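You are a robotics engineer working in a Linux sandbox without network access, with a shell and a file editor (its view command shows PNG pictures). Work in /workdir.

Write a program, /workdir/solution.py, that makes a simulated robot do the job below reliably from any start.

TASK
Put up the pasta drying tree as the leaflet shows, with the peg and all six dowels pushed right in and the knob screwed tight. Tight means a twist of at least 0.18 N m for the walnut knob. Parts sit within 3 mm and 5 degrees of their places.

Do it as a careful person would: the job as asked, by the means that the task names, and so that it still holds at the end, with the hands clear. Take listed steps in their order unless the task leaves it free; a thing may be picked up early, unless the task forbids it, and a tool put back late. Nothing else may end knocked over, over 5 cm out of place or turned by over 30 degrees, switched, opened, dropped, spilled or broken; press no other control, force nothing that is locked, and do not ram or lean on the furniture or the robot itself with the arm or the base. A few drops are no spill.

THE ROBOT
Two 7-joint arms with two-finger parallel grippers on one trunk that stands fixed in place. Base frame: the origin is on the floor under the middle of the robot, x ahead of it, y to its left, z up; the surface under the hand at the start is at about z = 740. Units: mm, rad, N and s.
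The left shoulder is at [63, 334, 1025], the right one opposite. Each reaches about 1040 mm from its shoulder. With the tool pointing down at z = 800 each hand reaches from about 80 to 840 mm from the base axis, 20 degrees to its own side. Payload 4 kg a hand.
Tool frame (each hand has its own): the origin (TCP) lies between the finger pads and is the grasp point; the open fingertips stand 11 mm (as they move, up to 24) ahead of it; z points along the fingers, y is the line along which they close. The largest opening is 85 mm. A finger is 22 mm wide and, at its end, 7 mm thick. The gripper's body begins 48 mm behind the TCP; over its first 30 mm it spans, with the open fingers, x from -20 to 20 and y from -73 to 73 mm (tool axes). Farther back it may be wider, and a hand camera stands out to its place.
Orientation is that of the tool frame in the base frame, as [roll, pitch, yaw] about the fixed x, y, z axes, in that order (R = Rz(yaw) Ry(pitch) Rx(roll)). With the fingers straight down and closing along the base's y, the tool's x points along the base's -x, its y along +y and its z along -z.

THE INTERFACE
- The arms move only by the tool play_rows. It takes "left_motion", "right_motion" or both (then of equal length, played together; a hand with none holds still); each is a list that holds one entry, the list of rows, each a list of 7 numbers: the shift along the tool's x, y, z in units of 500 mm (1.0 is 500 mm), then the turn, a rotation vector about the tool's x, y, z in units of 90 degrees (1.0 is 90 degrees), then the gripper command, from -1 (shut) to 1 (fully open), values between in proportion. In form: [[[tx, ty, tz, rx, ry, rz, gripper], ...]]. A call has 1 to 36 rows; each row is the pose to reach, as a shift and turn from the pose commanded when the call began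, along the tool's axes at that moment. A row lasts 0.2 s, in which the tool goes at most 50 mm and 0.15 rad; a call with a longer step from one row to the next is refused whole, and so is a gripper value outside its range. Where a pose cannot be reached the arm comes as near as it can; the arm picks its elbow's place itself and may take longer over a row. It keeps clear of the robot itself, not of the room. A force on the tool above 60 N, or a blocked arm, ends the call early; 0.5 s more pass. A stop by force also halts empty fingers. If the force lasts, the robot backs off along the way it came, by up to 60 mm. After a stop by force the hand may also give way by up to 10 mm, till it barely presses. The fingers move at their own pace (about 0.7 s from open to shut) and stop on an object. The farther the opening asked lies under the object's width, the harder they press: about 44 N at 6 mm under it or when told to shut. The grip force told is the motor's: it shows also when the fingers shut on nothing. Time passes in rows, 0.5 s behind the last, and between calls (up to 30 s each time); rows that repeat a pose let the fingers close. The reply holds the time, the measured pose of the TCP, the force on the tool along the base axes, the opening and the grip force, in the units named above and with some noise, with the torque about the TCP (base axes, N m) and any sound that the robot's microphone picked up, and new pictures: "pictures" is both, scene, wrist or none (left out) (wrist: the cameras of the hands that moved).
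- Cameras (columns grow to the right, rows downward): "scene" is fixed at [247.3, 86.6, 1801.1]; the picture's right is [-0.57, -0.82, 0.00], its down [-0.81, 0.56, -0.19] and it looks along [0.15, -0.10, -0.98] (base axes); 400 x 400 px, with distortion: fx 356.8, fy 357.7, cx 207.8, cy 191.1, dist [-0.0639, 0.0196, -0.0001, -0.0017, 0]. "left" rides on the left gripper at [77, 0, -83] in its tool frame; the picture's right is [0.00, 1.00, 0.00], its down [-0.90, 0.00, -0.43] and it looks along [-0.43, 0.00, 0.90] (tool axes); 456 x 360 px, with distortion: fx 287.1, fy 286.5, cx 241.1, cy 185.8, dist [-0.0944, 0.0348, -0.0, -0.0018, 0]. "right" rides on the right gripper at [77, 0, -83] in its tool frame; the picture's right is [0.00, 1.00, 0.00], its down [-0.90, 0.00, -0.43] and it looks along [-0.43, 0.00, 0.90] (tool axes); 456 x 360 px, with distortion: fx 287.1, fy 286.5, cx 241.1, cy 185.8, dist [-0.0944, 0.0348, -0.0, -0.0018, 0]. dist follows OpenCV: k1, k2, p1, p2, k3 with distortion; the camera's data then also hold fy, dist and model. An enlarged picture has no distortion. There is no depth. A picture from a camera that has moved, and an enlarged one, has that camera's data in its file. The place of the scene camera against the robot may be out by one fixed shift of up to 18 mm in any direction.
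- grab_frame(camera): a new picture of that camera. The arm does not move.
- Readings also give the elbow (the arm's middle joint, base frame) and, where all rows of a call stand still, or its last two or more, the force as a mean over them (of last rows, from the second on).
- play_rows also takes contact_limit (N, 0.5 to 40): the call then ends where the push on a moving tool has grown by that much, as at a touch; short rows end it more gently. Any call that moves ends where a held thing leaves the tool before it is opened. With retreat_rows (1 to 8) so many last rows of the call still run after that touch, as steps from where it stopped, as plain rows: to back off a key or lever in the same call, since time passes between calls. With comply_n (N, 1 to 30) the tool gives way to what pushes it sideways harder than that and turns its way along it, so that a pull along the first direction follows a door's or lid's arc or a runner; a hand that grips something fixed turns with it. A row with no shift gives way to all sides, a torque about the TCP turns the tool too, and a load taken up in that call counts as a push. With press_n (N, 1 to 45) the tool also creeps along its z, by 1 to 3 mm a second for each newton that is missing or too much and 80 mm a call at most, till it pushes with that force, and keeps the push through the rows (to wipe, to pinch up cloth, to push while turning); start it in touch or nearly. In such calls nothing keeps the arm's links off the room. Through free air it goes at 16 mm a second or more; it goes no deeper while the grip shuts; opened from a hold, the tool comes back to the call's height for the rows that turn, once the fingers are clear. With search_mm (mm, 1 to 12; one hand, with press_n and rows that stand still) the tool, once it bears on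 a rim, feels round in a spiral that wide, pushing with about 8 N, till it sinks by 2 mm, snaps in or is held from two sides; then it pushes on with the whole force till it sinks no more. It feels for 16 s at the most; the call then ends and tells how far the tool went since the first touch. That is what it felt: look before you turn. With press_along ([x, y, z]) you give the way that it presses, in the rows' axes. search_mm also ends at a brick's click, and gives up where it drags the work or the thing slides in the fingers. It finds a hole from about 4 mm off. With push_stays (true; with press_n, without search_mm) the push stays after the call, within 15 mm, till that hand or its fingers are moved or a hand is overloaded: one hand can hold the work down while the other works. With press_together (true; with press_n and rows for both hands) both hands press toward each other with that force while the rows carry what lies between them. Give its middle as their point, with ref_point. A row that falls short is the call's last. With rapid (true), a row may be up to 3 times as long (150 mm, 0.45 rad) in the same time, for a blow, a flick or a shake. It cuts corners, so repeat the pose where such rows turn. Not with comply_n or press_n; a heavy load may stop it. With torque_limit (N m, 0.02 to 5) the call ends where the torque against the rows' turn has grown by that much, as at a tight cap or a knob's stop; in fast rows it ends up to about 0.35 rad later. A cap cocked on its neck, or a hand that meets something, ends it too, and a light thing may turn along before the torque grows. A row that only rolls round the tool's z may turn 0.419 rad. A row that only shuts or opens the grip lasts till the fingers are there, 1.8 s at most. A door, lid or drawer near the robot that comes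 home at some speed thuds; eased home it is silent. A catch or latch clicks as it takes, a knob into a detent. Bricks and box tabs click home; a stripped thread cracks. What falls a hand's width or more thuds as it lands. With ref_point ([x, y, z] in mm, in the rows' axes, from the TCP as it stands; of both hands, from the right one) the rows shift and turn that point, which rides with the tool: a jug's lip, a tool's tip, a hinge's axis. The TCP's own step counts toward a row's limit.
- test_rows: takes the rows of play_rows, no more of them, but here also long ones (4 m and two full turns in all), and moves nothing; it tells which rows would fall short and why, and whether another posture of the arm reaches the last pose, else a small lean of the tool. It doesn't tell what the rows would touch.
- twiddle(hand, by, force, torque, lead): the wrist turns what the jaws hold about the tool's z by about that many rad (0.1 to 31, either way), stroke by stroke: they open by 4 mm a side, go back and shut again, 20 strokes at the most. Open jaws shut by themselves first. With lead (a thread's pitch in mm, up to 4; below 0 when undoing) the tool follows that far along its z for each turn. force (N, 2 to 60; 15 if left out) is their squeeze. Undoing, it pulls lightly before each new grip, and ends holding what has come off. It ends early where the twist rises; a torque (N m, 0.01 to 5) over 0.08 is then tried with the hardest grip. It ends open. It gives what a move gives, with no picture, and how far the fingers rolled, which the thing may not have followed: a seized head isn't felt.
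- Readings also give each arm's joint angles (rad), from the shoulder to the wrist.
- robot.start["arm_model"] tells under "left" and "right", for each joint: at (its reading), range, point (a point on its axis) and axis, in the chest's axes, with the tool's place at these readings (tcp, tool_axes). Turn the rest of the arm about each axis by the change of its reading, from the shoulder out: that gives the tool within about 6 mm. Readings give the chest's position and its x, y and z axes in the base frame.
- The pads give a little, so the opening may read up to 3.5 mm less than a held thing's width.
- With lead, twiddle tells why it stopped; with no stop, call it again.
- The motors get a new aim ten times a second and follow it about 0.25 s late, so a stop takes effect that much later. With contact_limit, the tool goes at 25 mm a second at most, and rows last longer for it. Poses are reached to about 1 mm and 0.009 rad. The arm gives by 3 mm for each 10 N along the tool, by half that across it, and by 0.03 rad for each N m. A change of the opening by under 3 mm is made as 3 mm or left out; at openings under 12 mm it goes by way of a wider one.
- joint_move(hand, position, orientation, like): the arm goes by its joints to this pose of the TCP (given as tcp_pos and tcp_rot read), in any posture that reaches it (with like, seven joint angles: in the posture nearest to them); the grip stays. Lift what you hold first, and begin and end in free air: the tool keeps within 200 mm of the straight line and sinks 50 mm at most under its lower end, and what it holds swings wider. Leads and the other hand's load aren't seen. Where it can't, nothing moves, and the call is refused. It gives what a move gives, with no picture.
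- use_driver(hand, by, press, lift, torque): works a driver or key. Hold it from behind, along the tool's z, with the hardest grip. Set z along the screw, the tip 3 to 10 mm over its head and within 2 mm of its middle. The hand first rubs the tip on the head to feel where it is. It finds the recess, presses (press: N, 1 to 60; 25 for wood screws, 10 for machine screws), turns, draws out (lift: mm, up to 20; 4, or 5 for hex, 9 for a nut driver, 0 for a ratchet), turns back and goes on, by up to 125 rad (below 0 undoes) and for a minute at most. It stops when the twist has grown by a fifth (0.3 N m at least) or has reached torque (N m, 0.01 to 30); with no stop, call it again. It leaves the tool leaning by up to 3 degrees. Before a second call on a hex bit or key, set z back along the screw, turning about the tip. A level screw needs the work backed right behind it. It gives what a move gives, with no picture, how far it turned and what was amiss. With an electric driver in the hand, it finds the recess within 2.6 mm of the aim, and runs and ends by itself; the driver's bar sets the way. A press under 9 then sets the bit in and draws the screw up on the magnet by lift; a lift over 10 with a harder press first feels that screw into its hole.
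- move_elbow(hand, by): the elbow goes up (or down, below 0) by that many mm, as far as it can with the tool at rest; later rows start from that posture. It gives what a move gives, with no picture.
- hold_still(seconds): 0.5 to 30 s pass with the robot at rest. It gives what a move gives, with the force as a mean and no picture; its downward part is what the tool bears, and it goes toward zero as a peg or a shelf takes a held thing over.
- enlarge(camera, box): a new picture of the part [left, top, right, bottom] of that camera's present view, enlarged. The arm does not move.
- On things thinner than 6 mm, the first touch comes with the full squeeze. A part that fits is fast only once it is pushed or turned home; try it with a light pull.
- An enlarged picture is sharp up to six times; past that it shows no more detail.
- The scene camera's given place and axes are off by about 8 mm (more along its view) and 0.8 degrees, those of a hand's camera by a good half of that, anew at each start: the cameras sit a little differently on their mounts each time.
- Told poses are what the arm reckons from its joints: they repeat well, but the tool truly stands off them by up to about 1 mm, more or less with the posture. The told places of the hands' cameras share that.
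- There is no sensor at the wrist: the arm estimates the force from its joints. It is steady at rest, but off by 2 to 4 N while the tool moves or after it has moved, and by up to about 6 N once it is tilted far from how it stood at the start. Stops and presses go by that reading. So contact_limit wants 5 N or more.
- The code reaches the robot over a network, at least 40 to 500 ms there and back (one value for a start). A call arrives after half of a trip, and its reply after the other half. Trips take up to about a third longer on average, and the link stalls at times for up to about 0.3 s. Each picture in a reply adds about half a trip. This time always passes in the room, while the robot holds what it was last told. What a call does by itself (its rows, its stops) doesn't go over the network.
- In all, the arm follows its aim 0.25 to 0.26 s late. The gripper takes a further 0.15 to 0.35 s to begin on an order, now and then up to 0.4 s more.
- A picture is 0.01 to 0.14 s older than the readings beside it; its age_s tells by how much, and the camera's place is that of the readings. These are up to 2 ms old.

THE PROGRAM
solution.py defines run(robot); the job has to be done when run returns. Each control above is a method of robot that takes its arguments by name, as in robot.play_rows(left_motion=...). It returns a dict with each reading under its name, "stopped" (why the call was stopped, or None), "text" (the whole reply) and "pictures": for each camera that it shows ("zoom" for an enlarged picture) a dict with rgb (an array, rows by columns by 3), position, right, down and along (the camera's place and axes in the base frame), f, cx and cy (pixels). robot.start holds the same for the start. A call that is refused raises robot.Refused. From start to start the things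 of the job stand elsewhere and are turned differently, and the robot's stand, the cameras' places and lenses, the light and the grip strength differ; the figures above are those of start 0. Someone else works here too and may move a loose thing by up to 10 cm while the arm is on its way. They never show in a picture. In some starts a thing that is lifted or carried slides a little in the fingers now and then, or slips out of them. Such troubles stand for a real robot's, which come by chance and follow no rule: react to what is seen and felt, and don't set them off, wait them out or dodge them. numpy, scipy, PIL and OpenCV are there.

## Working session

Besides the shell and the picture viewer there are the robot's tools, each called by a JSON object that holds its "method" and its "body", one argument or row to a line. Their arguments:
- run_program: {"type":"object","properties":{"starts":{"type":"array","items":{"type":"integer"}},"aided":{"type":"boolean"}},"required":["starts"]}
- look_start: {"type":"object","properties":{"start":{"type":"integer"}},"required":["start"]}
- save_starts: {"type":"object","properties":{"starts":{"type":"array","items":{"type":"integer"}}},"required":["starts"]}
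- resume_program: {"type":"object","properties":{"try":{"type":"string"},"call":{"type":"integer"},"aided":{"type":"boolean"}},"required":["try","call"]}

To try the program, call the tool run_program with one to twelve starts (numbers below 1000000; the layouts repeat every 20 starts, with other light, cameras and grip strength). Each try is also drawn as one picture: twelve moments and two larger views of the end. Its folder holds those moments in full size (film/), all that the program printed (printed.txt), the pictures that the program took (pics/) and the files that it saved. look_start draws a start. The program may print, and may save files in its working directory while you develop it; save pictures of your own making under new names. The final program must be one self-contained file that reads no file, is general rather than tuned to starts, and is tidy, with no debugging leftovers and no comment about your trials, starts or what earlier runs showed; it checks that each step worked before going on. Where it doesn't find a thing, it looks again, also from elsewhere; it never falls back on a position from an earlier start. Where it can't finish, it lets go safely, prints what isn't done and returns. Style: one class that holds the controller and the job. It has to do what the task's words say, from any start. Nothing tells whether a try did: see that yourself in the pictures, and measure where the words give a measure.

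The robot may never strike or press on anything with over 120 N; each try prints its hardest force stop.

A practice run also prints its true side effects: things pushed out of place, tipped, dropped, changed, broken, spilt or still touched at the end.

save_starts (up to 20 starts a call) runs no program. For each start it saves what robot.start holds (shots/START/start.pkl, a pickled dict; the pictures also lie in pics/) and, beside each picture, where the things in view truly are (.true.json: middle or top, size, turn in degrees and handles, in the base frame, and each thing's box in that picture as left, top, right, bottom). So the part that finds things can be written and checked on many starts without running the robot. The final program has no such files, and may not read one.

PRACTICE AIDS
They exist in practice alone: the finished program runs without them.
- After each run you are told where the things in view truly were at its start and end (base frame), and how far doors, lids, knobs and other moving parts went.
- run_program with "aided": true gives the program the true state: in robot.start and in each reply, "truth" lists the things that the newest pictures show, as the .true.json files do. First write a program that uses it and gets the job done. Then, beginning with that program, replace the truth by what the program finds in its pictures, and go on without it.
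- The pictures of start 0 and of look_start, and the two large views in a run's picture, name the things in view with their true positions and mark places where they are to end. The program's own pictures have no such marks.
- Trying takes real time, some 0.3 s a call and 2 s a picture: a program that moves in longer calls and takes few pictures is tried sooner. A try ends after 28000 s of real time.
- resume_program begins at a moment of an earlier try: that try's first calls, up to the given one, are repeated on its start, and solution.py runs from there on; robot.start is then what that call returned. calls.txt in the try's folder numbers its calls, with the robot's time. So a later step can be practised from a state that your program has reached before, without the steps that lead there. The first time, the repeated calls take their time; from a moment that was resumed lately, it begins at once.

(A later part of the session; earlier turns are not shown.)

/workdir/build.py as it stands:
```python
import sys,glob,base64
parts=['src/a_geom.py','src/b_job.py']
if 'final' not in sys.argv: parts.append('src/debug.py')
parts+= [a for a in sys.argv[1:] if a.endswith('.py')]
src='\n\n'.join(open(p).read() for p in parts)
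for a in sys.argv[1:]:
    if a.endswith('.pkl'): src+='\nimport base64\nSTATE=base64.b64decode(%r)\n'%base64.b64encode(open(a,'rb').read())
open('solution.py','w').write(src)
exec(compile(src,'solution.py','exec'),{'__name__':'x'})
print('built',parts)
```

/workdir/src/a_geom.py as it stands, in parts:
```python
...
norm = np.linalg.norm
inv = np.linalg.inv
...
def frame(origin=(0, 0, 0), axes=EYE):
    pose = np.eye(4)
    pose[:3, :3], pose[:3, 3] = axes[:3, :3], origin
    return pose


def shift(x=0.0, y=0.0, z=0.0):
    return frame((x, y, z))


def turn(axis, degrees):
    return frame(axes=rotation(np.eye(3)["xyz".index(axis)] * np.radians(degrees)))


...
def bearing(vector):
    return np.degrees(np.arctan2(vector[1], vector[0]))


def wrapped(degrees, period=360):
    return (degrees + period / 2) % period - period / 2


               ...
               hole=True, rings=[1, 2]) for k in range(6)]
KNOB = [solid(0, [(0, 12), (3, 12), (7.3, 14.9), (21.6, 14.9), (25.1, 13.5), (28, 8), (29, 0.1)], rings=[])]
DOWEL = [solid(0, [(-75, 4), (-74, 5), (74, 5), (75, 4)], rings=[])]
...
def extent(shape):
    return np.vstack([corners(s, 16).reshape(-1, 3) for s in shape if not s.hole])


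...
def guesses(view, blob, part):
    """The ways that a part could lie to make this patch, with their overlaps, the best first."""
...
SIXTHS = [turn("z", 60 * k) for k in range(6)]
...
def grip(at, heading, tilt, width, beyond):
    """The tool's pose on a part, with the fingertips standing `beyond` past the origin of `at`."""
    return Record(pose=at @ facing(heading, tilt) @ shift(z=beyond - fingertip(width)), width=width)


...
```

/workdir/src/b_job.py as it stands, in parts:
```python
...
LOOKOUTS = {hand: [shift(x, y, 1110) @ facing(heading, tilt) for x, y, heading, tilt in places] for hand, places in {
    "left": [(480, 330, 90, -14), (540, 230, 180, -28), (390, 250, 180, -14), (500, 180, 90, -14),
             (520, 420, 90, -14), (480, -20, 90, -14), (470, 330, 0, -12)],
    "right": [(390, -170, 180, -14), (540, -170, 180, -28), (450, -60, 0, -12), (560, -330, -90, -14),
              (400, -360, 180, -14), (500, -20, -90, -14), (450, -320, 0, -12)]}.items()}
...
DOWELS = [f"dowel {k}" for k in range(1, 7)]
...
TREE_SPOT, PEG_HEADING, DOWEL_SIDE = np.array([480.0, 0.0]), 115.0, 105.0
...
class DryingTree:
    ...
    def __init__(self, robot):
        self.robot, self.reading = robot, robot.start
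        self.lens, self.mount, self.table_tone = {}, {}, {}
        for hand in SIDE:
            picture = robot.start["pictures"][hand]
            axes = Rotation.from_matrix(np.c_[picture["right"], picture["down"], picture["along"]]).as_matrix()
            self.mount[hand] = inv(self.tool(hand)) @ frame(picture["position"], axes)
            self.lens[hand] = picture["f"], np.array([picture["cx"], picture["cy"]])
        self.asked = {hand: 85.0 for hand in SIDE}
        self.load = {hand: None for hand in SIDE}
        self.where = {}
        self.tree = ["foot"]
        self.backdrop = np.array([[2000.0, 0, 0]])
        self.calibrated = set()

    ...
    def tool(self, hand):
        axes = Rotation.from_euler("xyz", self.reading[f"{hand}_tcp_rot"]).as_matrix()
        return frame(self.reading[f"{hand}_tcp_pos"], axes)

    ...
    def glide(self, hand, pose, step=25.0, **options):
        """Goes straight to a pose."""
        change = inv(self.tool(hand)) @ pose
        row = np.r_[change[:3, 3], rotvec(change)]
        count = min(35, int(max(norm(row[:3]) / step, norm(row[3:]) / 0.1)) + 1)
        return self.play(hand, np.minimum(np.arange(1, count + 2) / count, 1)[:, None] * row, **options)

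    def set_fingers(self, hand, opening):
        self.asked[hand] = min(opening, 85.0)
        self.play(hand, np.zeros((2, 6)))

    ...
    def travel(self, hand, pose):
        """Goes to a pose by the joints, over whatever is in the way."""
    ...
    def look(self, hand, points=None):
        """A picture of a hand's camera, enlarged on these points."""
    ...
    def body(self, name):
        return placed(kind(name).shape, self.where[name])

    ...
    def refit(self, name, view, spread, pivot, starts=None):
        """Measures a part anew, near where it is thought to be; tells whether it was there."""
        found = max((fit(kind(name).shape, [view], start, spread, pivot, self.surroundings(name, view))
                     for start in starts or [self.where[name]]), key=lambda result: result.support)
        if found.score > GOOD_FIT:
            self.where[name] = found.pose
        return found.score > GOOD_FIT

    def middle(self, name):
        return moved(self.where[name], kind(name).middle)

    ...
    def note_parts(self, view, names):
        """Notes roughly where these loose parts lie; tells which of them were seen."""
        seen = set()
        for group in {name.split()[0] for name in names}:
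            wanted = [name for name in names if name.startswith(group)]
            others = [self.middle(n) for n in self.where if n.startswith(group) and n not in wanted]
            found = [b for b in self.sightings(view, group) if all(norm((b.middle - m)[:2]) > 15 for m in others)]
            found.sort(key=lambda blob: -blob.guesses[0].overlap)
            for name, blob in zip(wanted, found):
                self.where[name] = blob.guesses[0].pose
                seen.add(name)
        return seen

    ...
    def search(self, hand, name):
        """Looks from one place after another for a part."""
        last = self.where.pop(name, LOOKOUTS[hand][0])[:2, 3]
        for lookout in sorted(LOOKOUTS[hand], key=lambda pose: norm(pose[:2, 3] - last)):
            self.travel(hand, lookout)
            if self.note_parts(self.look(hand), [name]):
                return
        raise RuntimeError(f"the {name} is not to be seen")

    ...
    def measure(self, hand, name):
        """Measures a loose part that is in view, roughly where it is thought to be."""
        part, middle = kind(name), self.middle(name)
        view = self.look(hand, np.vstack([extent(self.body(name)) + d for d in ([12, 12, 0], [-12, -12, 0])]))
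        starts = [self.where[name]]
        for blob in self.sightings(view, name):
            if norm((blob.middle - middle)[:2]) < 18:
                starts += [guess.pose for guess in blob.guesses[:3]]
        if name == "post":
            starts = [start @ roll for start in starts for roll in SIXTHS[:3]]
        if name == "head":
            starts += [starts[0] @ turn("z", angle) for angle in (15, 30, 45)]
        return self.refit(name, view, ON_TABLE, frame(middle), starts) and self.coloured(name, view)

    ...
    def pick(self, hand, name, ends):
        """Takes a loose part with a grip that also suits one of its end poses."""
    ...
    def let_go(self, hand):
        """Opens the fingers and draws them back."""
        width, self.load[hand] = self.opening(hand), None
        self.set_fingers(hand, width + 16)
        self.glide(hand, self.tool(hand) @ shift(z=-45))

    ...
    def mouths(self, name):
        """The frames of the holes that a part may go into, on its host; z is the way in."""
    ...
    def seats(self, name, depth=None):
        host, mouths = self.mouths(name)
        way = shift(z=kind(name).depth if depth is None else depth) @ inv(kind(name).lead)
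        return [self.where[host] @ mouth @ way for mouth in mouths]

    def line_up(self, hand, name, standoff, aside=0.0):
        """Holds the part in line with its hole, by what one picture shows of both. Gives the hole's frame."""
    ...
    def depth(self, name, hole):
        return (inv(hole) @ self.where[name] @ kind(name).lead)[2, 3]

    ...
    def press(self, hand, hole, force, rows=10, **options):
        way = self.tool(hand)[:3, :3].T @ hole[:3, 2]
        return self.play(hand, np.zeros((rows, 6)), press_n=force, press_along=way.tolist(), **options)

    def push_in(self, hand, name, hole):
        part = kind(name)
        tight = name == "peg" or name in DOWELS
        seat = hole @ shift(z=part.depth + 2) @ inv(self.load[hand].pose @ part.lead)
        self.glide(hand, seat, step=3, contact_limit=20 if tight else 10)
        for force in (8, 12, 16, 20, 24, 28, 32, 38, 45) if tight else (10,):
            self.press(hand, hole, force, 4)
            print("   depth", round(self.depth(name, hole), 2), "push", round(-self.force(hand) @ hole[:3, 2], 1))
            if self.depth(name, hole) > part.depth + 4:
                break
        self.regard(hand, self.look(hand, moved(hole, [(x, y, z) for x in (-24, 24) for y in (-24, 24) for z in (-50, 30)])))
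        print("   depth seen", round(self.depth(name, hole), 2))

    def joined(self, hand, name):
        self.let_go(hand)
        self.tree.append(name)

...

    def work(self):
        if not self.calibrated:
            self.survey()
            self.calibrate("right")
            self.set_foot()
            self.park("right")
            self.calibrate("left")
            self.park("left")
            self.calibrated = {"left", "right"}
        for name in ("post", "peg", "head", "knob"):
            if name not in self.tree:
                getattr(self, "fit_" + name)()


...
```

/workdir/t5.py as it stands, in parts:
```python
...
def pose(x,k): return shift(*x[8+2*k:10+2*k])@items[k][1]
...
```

View /workdir/view/a.png

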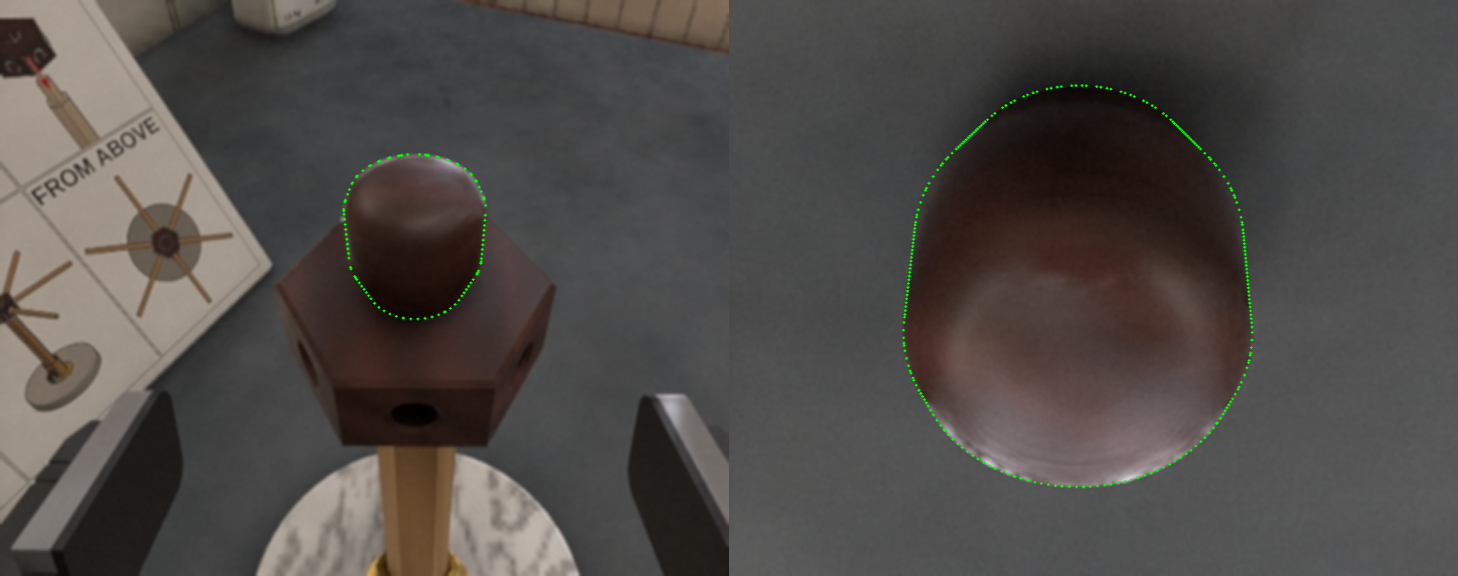

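```bash
cd /workdir && python3 - <<'E'
s=open('src/a_geom.py').read()
s=s.replace("[(0, 12), (3, 12), (7.3, 14.9), (21.6, 14.9), (25.1, 13.5), (28, 8), (29, 0.1)]","[(0, 11.6), (4, 11.6), (8.9, 14.95), (23, 14.95), (26.5, 13.6), (29, 10.2)]")
open('src/a_geom.py','w').write(s)
s=open('src/b_job.py').read()
s=s.replace('''                self.where[name] = blob.guesses[0].pose
''','''                self.where[name] = blob.guesses[0].pose
                self.doubts[name] = [guess.pose for guess in blob.guesses[1:3]]
''')
s=s.replace("        self.where = {}\n","        self.where, self.doubts = {}, {}\n")
s=s.replace("        starts = [self.where[name]]\n","        starts = [self.where[name], *self.doubts.pop(name, [])]\n")
s=s.replace('''        for lookout in sorted(LOOKOUTS[hand], key=lambda pose: norm(pose[:2, 3] - last)):
            self.travel(hand, lookout)
            if self.note_parts(self.look(hand), [name]):
                return
''','''        names = [name] + [other for other in DOWELS if name in DOWELS and other not in (name, *self.tree)]
        for lookout in sorted(LOOKOUTS[hand], key=lambda pose: norm(pose[:2, 3] - last)):
            self.travel(hand, lookout)
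            view = self.look(hand)
            self.note_parts(view, ["rest"])
            if self.note_parts(view, names):
                return
''')
s=s.replace('''    def work(self):''','''    def move_tree(self, change):
        for name in self.tree:
            self.where[name] = change @ self.where[name]

    def refit_tree(self, name, view, spread):
        """Measures one part of the tree anew; the others go with it."""
        before = self.where[name]
        if not self.refit(name, view, spread, frame(self.middle(name))):
            raise RuntimeError(f"the {name} is not where it was")
        self.where[name], change = before, self.where[name] @ inv(before)
        self.move_tree(change)

    def present_face(self, face):
        """Holds the head by two corners with the right hand, and turns the tree till this face looks to the left."""
        hold = grip(SIXTHS[face] @ shift(z=9), 180, 0, 67, 0).pose
        self.set_fingers("right", 85)
        self.travel("right", shift(z=45) @ self.where["head"] @ hold)
        self.refit_tree("head", self.look("right", extent(self.body("head"))), [3, 3, 0.7, 0.004, 0.004, 0.06])
        self.glide("right", shift(z=35) @ self.where["head"] @ hold)
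        self.glide("right", self.where["head"] @ hold, step=5, contact_limit=8)
        self.set_fingers("right", 0)
        before = self.tool("right")
        angle = wrapped(DOWEL_SIDE - bearing(-(self.where["head"] @ SIXTHS[face])[:3, 0]))
        axis = frame(self.middle("head"))
        self.glide("right", axis @ turn("z", angle) @ inv(axis) @ before)
        self.move_tree(self.tool("right") @ inv(before))
        self.refit_tree("head", self.look("right", extent(self.body("head"))), [1, 1, 0.7, 0.004, 0.004, 0.06])

    def fit_dowel(self, name, face):
        self.present_face(face)
        self.pick("left", name, self.seats(name))
        self.push_in("left", name, self.line_up("left", name, 8))
        self.joined("left", name)

    def work(self):''')
s=s.replace('''        print("   depth seen", round(self.depth(name, hole), 2))
''','''        print("   depth seen", round(self.depth(name, hole), 2))
        self.press(hand, hole, 1, 8)
''')
open('src/b_job.py','w').write(s)
E
cat > e3.py <<'E'
def experiment(job):
    job.doubts={}
    job.tree.append('knob'); job.where['knob']=job.where['head']@shift(z=26)
    job.where['peg']=job.where['foot']@job.mouths('peg')[1][0]
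    job.where['post']=job.where['foot']@shift(z=26)
    for d in DOWELS: job.where.pop(d,None)
    job.search('left','dowel 1')
    face=min(range(6),key=lambda k:abs(wrapped(DOWEL_SIDE-bearing(-(job.where['head']@SIXTHS[k])[:3,0]))))
    job.fit_dowel('dowel 1',face)
    job.travel('left',shift(-30,100,100)@job.tool('left'))
    job.let_go('right')
    job.fit_dowel('dowel 2',(face+1)%6)
E
python3 build.py e3.py runs/011_start7/state_191_end.pkl; tail -2 runs/011_start7/calls.txt
```

```text
built ['src/a_geom.py', 'src/b_job.py', 'src/debug.py', 'e3.py']
190 640.0 s joint_move
191 646.4 s joint_move
```

{"method": "resume_program", "body": {
  "try": "011_start7",
  "call": 191
}}

```text
start 7: the program ran to its end; ended at 671 s after 13 calls; force stops 0; side effects: gk tree head is still touched; picture: runs/012_start7/film.png
truly, at the start (base frame, mm): marble foot middle [507.0, 45.0, 773.0], turned 124.0 degrees; beech post middle [582.0, -229.0, 751.0], turned -18.0 degrees; walnut peg middle [331.0, -193.0, 748.0], turned 178.0 degrees; walnut head middle [393.0, -126.0, 753.0], turned 175.0 degrees; beech dowel middle [601.0, 411.0, 761.0], turned -36.0 degrees; beech dowel middle [581.0, 384.0, 761.0], turned -36.0 degrees; beech dowel middle [561.0, 356.0, 761.0], turned -36.0 degrees; beech dowel middle [541.0, 329.0, 761.0], turned -36.0 degrees; beech dowel middle [521.0, 301.0, 761.0], turned -36.0 degrees; beech dowel middle [501.0, 274.0, 761.0], turned -36.0 degrees; walnut knob middle [404.0, -261.0, 754.0], turned -126.0 degrees; dowel rest middle [551.0, 342.0, 750.0], turned -126.0 degrees; leaflet middle [827.0, 79.0, 873.0], turned -94.0 degrees
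truly, at the end (base frame, mm): marble foot middle [509.0, 49.0, 773.0], turned 19.0 degrees; beech post middle [508.0, 49.0, 880.0], turned -164.0 degrees; walnut peg middle [511.0, 42.0, 787.0], turned 18.0 degrees; walnut head middle [508.0, 49.0, 969.0], turned -164.0 degrees; beech dowel middle [601.0, 411.0, 761.0], turned -36.0 degrees; beech dowel middle [581.0, 384.0, 761.0], turned -36.0 degrees; beech dowel middle [561.0, 356.0, 761.0], turned -36.0 degrees; beech dowel middle [541.0, 329.0, 761.0], turned -36.0 degrees; beech dowel middle [521.0, 301.0, 761.0], turned -36.0 degrees; beech dowel middle [501.0, 274.0, 761.0], turned -36.0 degrees; walnut knob middle [508.0, 49.0, 996.0], turned 105.0 degrees; leaflet middle [827.0, 79.0, 873.0], turned -94.0 degrees; dowel rest middle [551.0, 342.0, 750.0], turned -126.0 degrees
calls 204 t 671.2 tree ['foot', 'post', 'peg', 'head', 'knob']
!! there is no way to grip the dowel 1
Error RuntimeError('there is no way to grip the dowel 1') [('run', 1198), ('experiment', 1213), ('fit_dowel', 1092), ('pick', 866), ('choose_grip', 909)]
```

```bash
cd /workdir; R=runs/012_start7; cat $R/log.txt | cut -c1-190
```

```text
> search(left, dowel 1) #191
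  > travel(left, [ 480.  330. 1110.]) #191
  seen #194 {'rest': [553.0, 340.0, 750.0]}
  seen #194 {'dowel 1': [525.0, 297.0, 745.0], 'dowel 2': [504.0, 269.0, 745.0], 'dowel 3': [543.0, 325.0, 761.0], 'dowel 4': [604.0, 407.0, 761.0], 'dowel 5': [564.0, 352.0, 761.0], 'dowel 
> fit_dowel(dowel 1, 5) #194
  #195 r play [290.1, -439.8, 1130.0] F[1.5, -1.1, 0.9] T[0.24, -0.01, 0.21] op 84.8/0 
  > travel(right, [ 507.    48.7 1028. ]) #195
  fit #198 head True score 0.82 at [508.2  49.8 969.2] moved [ 1.1  1.2 -0.2] rot [0.1 0.1 0.2]
  #199 r play [507.6, 49.6, 1017.6] F[1.4, -0.1, 1.7] T[0.06, -0.05, 0.15] op 84.8/0 
  #200 r play [508.7, 49.5, 982.6] F[1.6, -0.8, 1.5] T[0.24, 0.06, -0.01] op 84.8/0 {'contact_limit': 8}
  #201 r play [508.4, 49.6, 983.5] F[0.8, -0.6, 1.8] T[0.17, -0.02, -0.03] op 66.8/38 
  #202 r play [508.7, 49.2, 983.5] F[1.6, -0.9, 1.0] T[0.02, -0.07, 0.48] op 66.8/38 
  fit #204 head True score 0.81 at [508.5  49.7 969.4] moved [-0.1  0.3  0.2] rot [-0.1 -0.  -0. ]
  > pick(left, dowel 1, ..) #204
    !! there is no way to grip the dowel 1
  !! there is no way to grip the dowel 1
Error RuntimeError('there is no way to grip the dowel 1') [('run', 1198), ('experiment', 1213), ('fit_dowel', 1092), ('pick', 866), ('choose_grip', 909)]
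```

```bash
cd /workdir && ls && wc -l src/*.py && cat build.py st.py
```

```text
build.py
d1.py
d2.py
d3.py
d4.py
d5.py
dims.py
e1.py
e2.py
e3.py
he7.pkl
ik2.py
kin.py
layouts.txt
mont.py
pics
probe2.py
probe_base.py
runs
shots
solution.py
src
st.py
start0
t1.py
t2.py
t3.py
t4.py
t5.py
view
vis.py
  482 src/a_geom.py
  627 src/b_job.py
   89 src/debug.py
 1198 total
import sys,glob,base64
parts=['src/a_geom.py','src/b_job.py']
if 'final' not in sys.argv: parts.append('src/debug.py')
parts+= [a for a in sys.argv[1:] if a.endswith('.py')]
src='\n\n'.join(open(p).read() for p in parts)
for a in sys.argv[1:]:
    if a.endswith('.pkl'): src+='\nimport base64\nSTATE=base64.b64decode(%r)\n'%base64.b64encode(open(a,'rb').read())
open('solution.py','w').write(src)
exec(compile(src,'solution.py','exec'),{'__name__':'x'})
print('built',parts)
import pickle,time,sys,glob
exec(open('src/a_geom.py').read()); exec(open('src/b_job.py').read())
np.set_printoptions(precision=2,suppress=True,linewidth=200)
def load(f):
    j=DryingTree.__new__(DryingTree); j.__dict__.update(pickle.load(open(glob.glob(f)[0],'rb'))[0]); return j
```

```bash
cd /workdir && cat src/a_geom.py
```

```text
"""Puts up the pasta drying tree: post, peg, head, knob and six dowels, in the leaflet's order.

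Poses are 4 x 4 matrices in the base frame; lengths are in mm. Parts are found by colour and then
measured by fitting the edges of their models to enlarged pictures of the hand cameras.
"""
from itertools import islice
from types import SimpleNamespace as Record

import cv2
import numpy as np
from scipy.optimize import least_squares
from scipy.spatial import cKDTree
from scipy.spatial.distance import cdist
from scipy.spatial.transform import Rotation

# ---------------------------------------------------------------- poses

EYE = np.eye(4)
UP = np.array([0.0, 0.0, 1.0])
norm = np.linalg.norm
inv = np.linalg.inv


def rotation(vector):
    return cv2.Rodrigues(np.asarray(vector, float))[0]


def rotvec(matrix):
    return Rotation.from_matrix(matrix[:3, :3]).as_rotvec()


def frame(origin=(0, 0, 0), axes=EYE):
    pose = np.eye(4)
    pose[:3, :3], pose[:3, 3] = axes[:3, :3], origin
    return pose


def shift(x=0.0, y=0.0, z=0.0):
    return frame((x, y, z))


def turn(axis, degrees):
    return frame(axes=rotation(np.eye(3)["xyz".index(axis)] * np.radians(degrees)))


def twist(six):
    return frame(six[:3], rotation(six[3:6]))


def moved(pose, points):
    return np.asarray(points, float) @ pose[:3, :3].T + pose[:3, 3]


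def facing(heading, tilt=0.0):
    """Tool axes: fingers down, leaning towards the heading by tilt, with the camera behind them."""
    return turn("z", heading) @ turn("y", 180 - tilt)


def bearing(vector):
    return np.degrees(np.arctan2(vector[1], vector[0]))


def wrapped(degrees, period=360):
    return (degrees + period / 2) % period - period / 2


def gap(a, b):
    """Distance (mm) and angle (degrees) between two poses."""
    return norm(a[:3, 3] - b[:3, 3]), np.degrees(norm(rotvec(inv(a) @ b)))


def between(a, b, share):
    return frame(a[:3, 3] + share * (b[:3, 3] - a[:3, 3]), a[:3, :3] @ rotation(share * rotvec(inv(a) @ b)))


# ---------------------------------------------------------------- shapes


def solid(sides, profile, at=EYE, hole=False, rings=None):
    """A prism (or, with no sides, a turned body) along z. The profile lists (z, radius to the surface);
    rings are the profile's corners that show as sharp edges."""
    z, r = np.array(profile, float).T
    return Record(sides=sides, z=z, r=r, at=at, back=inv(at), hole=hole,
                  rings=range(len(z)) if rings is None else rings)


def block(low, high, at=EYE):
    low, high = np.array(low, float), np.array(high, float)
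    return solid(4, [(-1, 1), (1, 1)], at @ frame((low + high) / 2, np.diag((high - low) / 2)))


def placed(shape, pose):
    return [solid(s.sides, np.c_[s.z, s.r], pose @ s.at, s.hole, s.rings) for s in shape]


ACROSS = turn("y", 90)
FOOT = [solid(0, [(0, 80), (23.9, 80), (25.8, 78.1)], rings=[1]),
        solid(0, [(25.8, 27), (27.2, 27)], rings=[]),
        solid(6, [(25.8, 15.5), (66, 15.5)], rings=[1]),
        solid(6, [(26, 11.25), (64, 11.25), (66, 13.25), (67, 13.25)], hole=True, rings=[1, 2]),
        solid(4, [(-17, 4.8), (-15.5, 4.8), (-14, 3.4), (14, 3.4), (15.5, 4.8), (17, 4.8)],
              shift(z=47) @ ACROSS, hole=True, rings=[1, 4])]
POST = [solid(6, [(0, 9.5), (1.5, 11), (189.4, 11), (190, 10.4)]),
        solid(6, [(190, 7), (214, 7), (215.5, 5.5)]),
        solid(0, [(215.5, 2.8), (228, 2.8)], rings=[]),
        solid(4, [(-12, 4.5), (-11, 4.5), (-10.2, 3.7), (10.2, 3.7), (11, 4.5), (12, 4.5)],
              shift(z=21) @ ACROSS, hole=True, rings=[1, 2, 3, 4])]
PEG = [solid(4, [(-22, 6.8), (-20.8, 8), (-0.5, 8), (0, 7.5)], rings=[0, 1, 2]),
       solid(4, [(0, 3.25), (38.7, 3.25), (40, 1.95)], rings=[1, 2])]
HEAD = [solid(6, [(0, 27.8), (1.2, 29), (24.8, 29), (26, 27.8)]),
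        solid(6, [(-1, 8.75), (0, 8.75), (1.5, 7.25), (24.5, 7.25), (26, 8.75), (27, 8.75)],
              hole=True, rings=[1, 2, 3, 4])]
HEAD += [solid(0, [(11, 5.1), (27.8, 5.1), (29, 6.35), (30, 6.35)], shift(z=13) @ turn("z", 60 * k) @ ACROSS,
               hole=True, rings=[1, 2]) for k in range(6)]
KNOB = [solid(0, [(0, 11.6), (4, 11.6), (8.9, 14.95), (23, 14.95), (26.5, 13.6), (29, 10.2)], rings=[])]
DOWEL = [solid(0, [(-75, 4), (-74, 5), (74, 5), (75, 4)], rings=[])]
REST = [block((-56, -105, 0), (56, 105, 4))] + [block((x, -105, 4), (x + 12, 105, 16)) for x in (-56, 44)]


def within(body, points, skin):
    local = moved(body.back, points)
    if body.sides:
        angle = np.arange(body.sides // 2) * 2 * np.pi / body.sides
        radius = np.abs(local[..., :2] @ np.array([np.cos(angle), np.sin(angle)])).max(-1)
    else:
        radius = np.hypot(local[..., 0], local[..., 1])
    z = local[..., 2]
    return (z > body.z[0] + skin) & (z < body.z[-1] - skin) & (radius < np.interp(z, body.z, body.r) - skin)


def inside(shape, points):
    found = np.any([within(s, points, 0.06) for s in shape if not s.hole], 0)
    for body in shape:
        if body.hole and found.any():
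            found[found] = ~within(body, points[found], -0.02)
    return found


def corners(body, count=96):
    """The body's rings of corners, as an array (rings, corners, 3)."""
    n = body.sides or count
    angle = (np.arange(n) + 0.5) * 2 * np.pi / n
    ring = np.c_[np.cos(angle), np.sin(angle), 0 * angle] / np.cos(np.pi / n) ** (1 if body.sides else 0.5)
    return moved(body.at, ring * body.r[:, None, None] + UP * body.z[:, None, None])


def extent(shape):
    return np.vstack([corners(s, 16).reshape(-1, 3) for s in shape if not s.hole])


def spaced(starts, ends, step):
    """Evenly spaced points on a set of segments, with their directions."""
    length = norm(ends - starts, axis=1)
    total = np.cumsum(length)
    along = np.arange(step / 2, total[-1], step)
    k = np.searchsorted(total, along)
    direction = (ends - starts)[k] / length[k, None]
    return ends[k] - direction * (total[k] - along)[:, None], direction


def outline(shape, camera, step):
    """Points and directions on all edges of a placed shape that the camera could see."""
    starts, ends = [], []
    for body in shape:
        rings = corners(body)
        loops = [rings[k] for k in body.rings]
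        if body.sides and not body.hole:
            starts.append(rings[:-1].reshape(-1, 3))
            ends.append(rings[1:].reshape(-1, 3))
        elif not body.hole:
            points = rings.reshape(-1, 3)
            local = moved(inv(camera), points)
            flat = 1000 * local[:, :2] / np.maximum(local[:, 2:], 5)
            loops.append(points[cv2.convexHull(flat.astype(np.float32), returnPoints=False)[:, 0]])
        starts += loops
        ends += [np.roll(loop, 1, 0) for loop in loops]
    return spaced(np.vstack(starts), np.vstack(ends), step)


def surface(shape, step=7.0):
    """A cloud of points on the outside of a placed shape."""
    cloud = []
    for body in shape:
        if not body.hole:
            rings = corners(body, 48)
            rings = np.concatenate([0 * rings[:1] + rings[0].mean(0), rings, 0 * rings[:1] + rings[-1].mean(0)])
            for a, b in zip(rings[:-1], rings[1:]):
                for share in np.linspace(0, 1, int(norm(b - a, axis=1).max() / step) + 2):
                    loop = a + share * (b - a)
                    cloud.append(spaced(loop, np.roll(loop, 1, 0), step)[0])
    return np.vstack(cloud)


# ---------------------------------------------------------------- the robot's own shape

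SIDE = {"left": 1, "right": -1}
JOINT_SIGNS = {"left": np.array([-1, 1, 1, 1, 1, 1, 1]), "right": np.array([1, 1, -1, 1, -1, 1, -1])}
JOINT_RANGE = np.array([3.054, 2.199, 3.054, 2.53, 3.054, 2.042, 3.054])
UPPER_ARM, FOREARM, HAND = 420.8, 314.3, 309.5


def shoulder(hand):
    return np.array([60.0, 335.0 * SIDE[hand], 1025.0])


def forward(hand, joints):
    """The tool's pose, the elbow and the wrist at these joint angles."""
    angle, axes, points = joints * JOINT_SIGNS[hand], np.eye(3), [shoulder(hand)]
    for k, length in enumerate((UPPER_ARM, FOREARM, HAND)):
        axes = axes @ rotation((0, 0, angle[2 * k])) @ rotation((0, angle[2 * k + 1], 0))
        points.append(points[-1] + length * axes[:, 2])
    return frame(points[3], axes @ rotation((0, 0, angle[6] + np.pi))), points[1], points[2]


def inverse(hand, pose, swivel):
    """Joint angles for a tool pose, with the elbow swung outwards by swivel degrees; None if out of reach."""
    span = pose[:3, 3] - HAND * pose[:3, 2] - shoulder(hand)
    reach = norm(span)
    if not 250 < reach < UPPER_ARM + FOREARM - 4:
        return None
    line = span / reach
    along = (UPPER_ARM ** 2 - FOREARM ** 2 + reach ** 2) / (2 * reach)
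    rise = rotation(-line * SIDE[hand] * np.radians(swivel)) @ (UP - line * line[2])
    elbow = along * line + np.sqrt(UPPER_ARM ** 2 - along ** 2) * rise / norm(rise)
    angles, axes = [], np.eye(3)
    for link in (elbow, span - elbow, pose[:3, 2]):
        x, y, z = axes.T @ link
        angles += [np.arctan2(y, x), np.arctan2(np.hypot(x, y), z)]
        axes = axes @ rotation((0, 0, angles[-2])) @ rotation((0, angles[-1], 0))
    return np.r_[angles, np.radians(bearing(-axes.T @ pose[:3, 0]))] * JOINT_SIGNS[hand]


def fingertip(opening):
    """How far the fingertips stand ahead of the TCP."""
    return np.sqrt(57.15 ** 2 - (opening / 2 - 5.1) ** 2) - 32.0


def fingers(opening):
    """Blocks round the fingers and their links, in the tool frame."""
    y, tip = opening / 2, fingertip(opening)
    lean = np.degrees(np.arcsin((y - 5.1) / 57.15))
    one = [block((-11.8, y, tip - 39), (11.8, y + 8.5, tip + 0.8)),
           block((-14.5, y + 2, tip - 56), (14.5, y + 15, tip - 16)),
           block((-14.5, y + 8, tip - 62), (14.5, y + 34, tip - 40)),
           block((-20.5, -7, -60), (20.5, 7, 7), shift(0, y + 7.6, tip - 44) @ turn("x", -lean)),
           block((-14.5, y + 20, -75), (14.5, 56 + y / 2, tip - 45))]
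    return one + placed(one, turn("z", 180))


def hand_balls(opening):
    """Balls (x, y, z, radius) round the hand, in the tool frame."""
    y, tip = opening / 2, fingertip(opening)
    half = [(x, y + 4, tip - z, 5.5) for x in (-6, 6) for z in (5.5, 14)]
    half += [(x, y + 7.5, tip - z, 8) for x in (-6, 6) for z in (23, 34)]
    half += [(x, y + 8, tip - 46, 10) for x in (-11, 11)]
    half += [(0, y + 21, tip - 53, 15), (0, 42 + y / 4, -56, 19), (0, 20, -68, 22), (60, 25, -145, 27)]
    middle = [(0, 0, z, 42) for z in range(-115, -290, -32)]
    middle += [(-40, 0, -88, 21), (-40, 0, -108, 21), (85, 0, -95, 24), (55, 0, -112, 15)]
    return np.vstack([half, np.array(half) * [1, -1, 1, 1], middle])


def ball_chain(a, b, radius):
    count = int(norm(np.subtract(b, a)) / radius) + 2
    return np.c_[np.linspace(a, b, count), np.full(count, float(radius))]


def ball_gap(a, b):
    return (norm(a[:, None, :3] - b[:, :3], axis=2) - a[:, 3:] - b[:, 3]).min()


# ---------------------------------------------------------------- pictures

WIDTH, HEIGHT = 456, 360
RAY_STEPS = np.r_[0.0, 0.3 * 1.25 ** np.arange(20), np.arange(26, 190, 5)]


def pixels(view, points):
    local = moved(inv(view.camera), points)
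    return local[..., :2] / np.maximum(local[..., 2:], 5) * view.f + view.centre


def on_level(view, uv, z):
    """Where the rays through these pixels meet the level z."""
    flat = (np.asarray(uv, float) - view.centre) / view.f
    rays = np.concatenate([flat, np.ones_like(flat[..., :1])], -1) @ view.camera[:3, :3].T
    return view.camera[:3, 3] + rays * (z - view.camera[2, 3]) / np.minimum(rays[..., 2:], -0.05)


def silhouette(view, shape):
    mask = np.zeros((HEIGHT, WIDTH), np.uint8)
    for body in shape:
        if not body.hole:
            uv = np.clip(pixels(view, corners(body, 24).reshape(-1, 3)), -5000, 5000)
            cv2.fillConvexPoly(mask, cv2.convexHull(uv.round().astype(np.int32)), 1)
    return mask


def grown(mask, size):
    return cv2.dilate(mask.astype(np.uint8), cv2.getStructuringElement(cv2.MORPH_ELLIPSE, (size, size))) > 0


def tones(rgb):
    """Redness, yellowness and lightness of each pixel, on a log scale."""
    log = np.log(cv2.GaussianBlur(rgb.astype(np.float32), (0, 0), 1.0) + 6)
    return np.dstack([log[..., 0] - log[..., 1], log[..., 1] - log[..., 2], log[..., 1]])


def material(view, name, strictness=0):
    """The mask of a material in a picture, told by its colour against that of the table."""
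    red, yellow, light = np.moveaxis(view.tones, 2, 0)
    if name == "walnut":
        mask = (red > 0.07 + 0.025 * strictness) & (yellow < 0.6 * red) & (light < 0.4)
    elif name == "marble":
        mask = (light > 0.42 + 0.1 * strictness) & (red < 0.13) & (yellow < 0.17)
    elif name == "table":
        mask = (abs(red) < 0.07) & (abs(yellow) < 0.09) & (light < 0.42)
    else:
        mask = (red > 0.11) & (yellow > 0.17) & (yellow > 0.6 * red)
        if name == "beech":
            mask &= light - 3 * red > -0.6 + 0.17 * strictness
    return mask & ~view.blind


def blobs(view, mask, level):
    """The patches of a mask, with their holes filled, measured as if they lay at this level."""
    mask = cv2.morphologyEx(mask.astype(np.uint8), cv2.MORPH_OPEN, np.ones((2, 2), np.uint8), anchor=(0, 0))
    mask = cv2.morphologyEx(mask, cv2.MORPH_CLOSE, np.ones((3, 3), np.uint8))
    rim = grown(np.pad(view.blind[1:-1, 1:-1], 1, constant_values=True), 5)
    found = []
    for contour in cv2.findContours(mask, cv2.RETR_EXTERNAL, cv2.CHAIN_APPROX_NONE)[0]:
        if len(contour) >= 16:
            uv = contour[:, 0]
            edge = on_level(view, uv, level)[:, :2].astype(np.float32)
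            m = cv2.moments(edge)
            if m["m00"] > 120:
                size = cv2.minAreaRect(edge)[1]
                patch = cv2.drawContours(np.zeros_like(mask), [contour], 0, 1, -1) > 0
                found.append(Record(middle=np.array([m["m10"] / m["m00"], m["m01"] / m["m00"], level]),
                                    heading=np.degrees(np.arctan2(2 * m["mu11"], m["mu20"] - m["mu02"]) / 2),
                                    area=m["m00"], length=max(size), width=min(size), edge=edge, patch=patch,
                                    whole=not rim[uv[:, 1], uv[:, 0]].any()))
    return found


def edge_peaks(view, uv, normals, reach):
    """Offsets along the normals, and strengths (0 to 1), of the colour edges near these pixels."""
    offsets = np.arange(-reach - 2, reach + 2.01, 0.5)
    tangents = normals[:, ::-1] * [1, -1]
    grid = (uv[:, None, None] + normals[:, None, None] * offsets[:, None, None]
            + tangents[:, None, None] * np.array([-2, 0, 2])[:, None]).reshape(len(uv), -1, 2).astype(np.float32)
    colours = cv2.remap(view.smooth, grid[..., 0], grid[..., 1], cv2.INTER_CUBIC, borderMode=cv2.BORDER_REPLICATE)
    colours = colours.reshape(len(uv), len(offsets), 3, 3).mean(2)
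    slope = norm(colours[:, 2:] - colours[:, :-2], axis=2)
    before, here, after = slope[:, :-2], slope[:, 1:-1], slope[:, 2:]
    strength = np.where((here > before) & (here >= after), here, 0)
    place = offsets[2:-2] + 0.25 * (before - after) / np.minimum(before - 2 * here + after, -1e-6)
    best = np.argsort(-strength, 1)[:, :3 + int(reach / 5)]
    strength = np.take_along_axis(strength, best, 1)
    return np.take_along_axis(place, best, 1), strength ** 2 / (strength ** 2 + 16)


def seen_edges(view, shape, others):
    """The visible edge points of a placed shape, their pixels and their normals in the picture."""
    eye = view.camera[:3, 3]
    depth = norm(extent(shape) - eye, axis=1).mean()
    points, directions = outline(shape, view.camera, 4 * depth / view.f)
    uv = pixels(view, points)
    keep = ((uv > 5) & (uv < [WIDTH - 6, HEIGHT - 6])).all(1)
    for blocker in [shape, view.fingers, *others]:
        rays = (eye - points[keep]) / norm(eye - points[keep], axis=1)[:, None]
        keep[keep] = ~inside(blocker, points[keep, None] + rays[:, None] * RAY_STEPS[:, None]).any(1)
    tangents = pixels(view, points[keep] + 0.1 * directions[keep]) - uv[keep]
    return points[keep], uv[keep], tangents[:, ::-1] * [1, -1] / (norm(tangents, axis=1)[:, None] + 1e-9)


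def fit(shape, views, start, spread, pivot, others=()):
    """Refines the pose of a shape from its edges. spread gives the doubt in the start pose, as shifts and
    turns in the frame pivot. The score is the share of the model's visible edges that the pictures confirm."""
    spread, x = np.array(spread, float), np.zeros(6)
    draws = np.random.default_rng(0).normal(size=(400, 6)) * np.linspace(0, 1.3, 400)[:, None]

    def change(x):
        return pivot @ twist(x * spread) @ inv(pivot)

    def matches(delta, blur):
        error = offset - (delta @ slopes.T)[..., None]
        return strength * np.exp(-0.5 * (error / blur) ** 2)

    def settle(delta, blurs):
        for blur in blurs:
            weights = matches(delta, blur)
            rows, best = np.arange(len(weights)), weights.argmax(1)
            weighted = slopes.T * weights[rows, best] / (8 * blur ** 2)
            delta = np.linalg.solve(weighted @ slopes + np.eye(6), weighted @ offset[rows, best] - x)
        return delta

    for stage in range(3):
        slopes, samples = [], []
        for view in views:
            points, uv, normals = seen_edges(view, placed(shape, change(x) @ start), others)
            if len(points):
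                nudged = [pixels(view, moved(change(x + 1e-3 * d) @ inv(change(x)), points)) for d in np.eye(6)]
                slopes.append(1e3 * ((np.array(nudged) - uv) * normals).sum(2).T)
                samples.append((view, uv, normals))
        if sum(map(len, slopes)) < 20:
            return Record(pose=start, score=0.0, support=-1e3)
        slopes = np.vstack(slopes)
        reach = np.clip(2.5 * np.percentile(norm(slopes, axis=1), 80), 5, 60) if stage == 0 else 5
        offset, strength = (np.vstack(a) for a in zip(*[edge_peaks(*s, reach) for s in samples]))
        if stage == 0:
            order = np.argsort(-matches(draws, reach / 8).max(2).sum(1))[:6]
            tries = [settle(d, np.geomspace(max(reach / 6, 1.5), 1, 14)) for d in draws[order]]
            delta = max(tries, key=lambda d: matches(d, 1.0).max(1).sum() - 2 * d @ d)
        else:
            delta = settle(np.zeros(6), np.geomspace(2.0 / stage, 0.7, 10))
        x = x + delta
    agreement = matches(delta, 0.8).max(1)
    return Record(pose=change(x) @ start, score=agreement.mean(), support=(agreement - 0.4).sum())


def centroid(mask):
    m = cv2.moments(mask.astype(np.uint8))
    return np.array([m["m10"], m["m01"]]) / max(m["m00"], 1)


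def guesses(view, blob, part):
    """The ways that a part could lie to make this patch, with their overlaps, the best first."""
    found, middle = [], centroid(blob.patch)
    for lie, headings in part.lies:
        level = TABLE + moved(lie, part.middle)[2]
        spot = on_level(view, middle, level)
        for heading in headings:
            pose = shift(*spot[:2], TABLE) @ turn("z", blob.heading + heading) @ lie
            drawn = (silhouette(view, placed(part.shape, pose)) > 0) & ~view.blind
            pose = frame(spot - on_level(view, centroid(drawn), level)) @ pose
            drawn = (silhouette(view, placed(part.shape, pose)) > 0) & ~view.blind
            found.append(Record(pose=pose, overlap=(drawn & blob.patch).sum() / (drawn | blob.patch).sum()))
    return sorted(found, key=lambda guess: -guess.overlap)


# ---------------------------------------------------------------- the parts

TABLE = 740.0
FLIP = turn("x", 180)
SIXTHS = [turn("z", 60 * k) for k in range(6)]
HALVES = SIXTHS[::3]


def grip(at, heading, tilt, width, beyond):
    """The tool's pose on a part, with the fingertips standing `beyond` past the origin of `at`."""
    return Record(pose=at @ facing(heading, tilt) @ shift(z=beyond - fingertip(width)), width=width)


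def lying(height, middle):
    return shift(z=height) @ ACROSS @ shift(z=-middle)


def part(shape, colour, middle, length, width, lies, grips, lead=EYE, depth=0.0):
    """length and width bound its patch in a picture; lies are its poses at rest, with the headings worth
    trying; lead is the frame of the end that goes in first, and depth how far it goes in."""
    cloud = surface(shape, 5.0)
    skin = cloud[np.unique((cloud // 14).astype(int), axis=0, return_index=True)[1]]
    return Record(shape=shape, colour=colour, middle=np.array([0, 0, middle]), length=length, width=width,
                  lies=lies, grips=grips, lead=lead, depth=depth, cloud=cKDTree(cloud), skin=skin)


SIDEWAYS = inv(ACROSS)
PARTS = {
    "foot": part(FOOT, "marble", 26, (145, 195), (135, 185), [(EYE, [0])],
                 [grip(s @ shift(z=44), 90, 0, 31, 0) for s in SIXTHS]),
    "post": part(POST, "beech", 114, (185, 260), (16, 45), [(lying(11, 114), [0, 180])],
                 [grip(s @ shift(z=95) @ SIDEWAYS, 0, -45, 25.4, 2.4) for s in SIXTHS], FLIP, 40),
    "peg": part(PEG, "walnut", 9, (40, 85), (12, 36), [(lying(8, 9), [0, 180])],
                [grip(SIDEWAYS @ shift(-11, 0, -1), 0, 30, 16, 0)], shift(z=40), 40),
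    "head": part(HEAD, "walnut", 13, (58, 100), (50, 85), [(EYE, range(0, 60, 10))],
                 [grip(s @ shift(z=6), 90, 0, 58, 0) for s in SIXTHS], FLIP, 25.5),
    "knob": part(KNOB, "walnut", 14, (25, 55), (22, 42), [(EYE, [0])],
                 [grip(s @ shift(z=6), 0, 0, 30, 0) for s in SIXTHS], FLIP, 12),
    "dowel": part(DOWEL, "beech", 0, (130, 175), (5, 19), [(lying(21, 0), [0]), (lying(5, 0), [0])],
                  [grip(SIDEWAYS @ shift(x=-15), 180, -45, 10, 8.5)], shift(z=75), 18),
    "rest": part(REST, "wood", 10, (190, 245), (105, 185), [(EYE, [90])], []),
}
```

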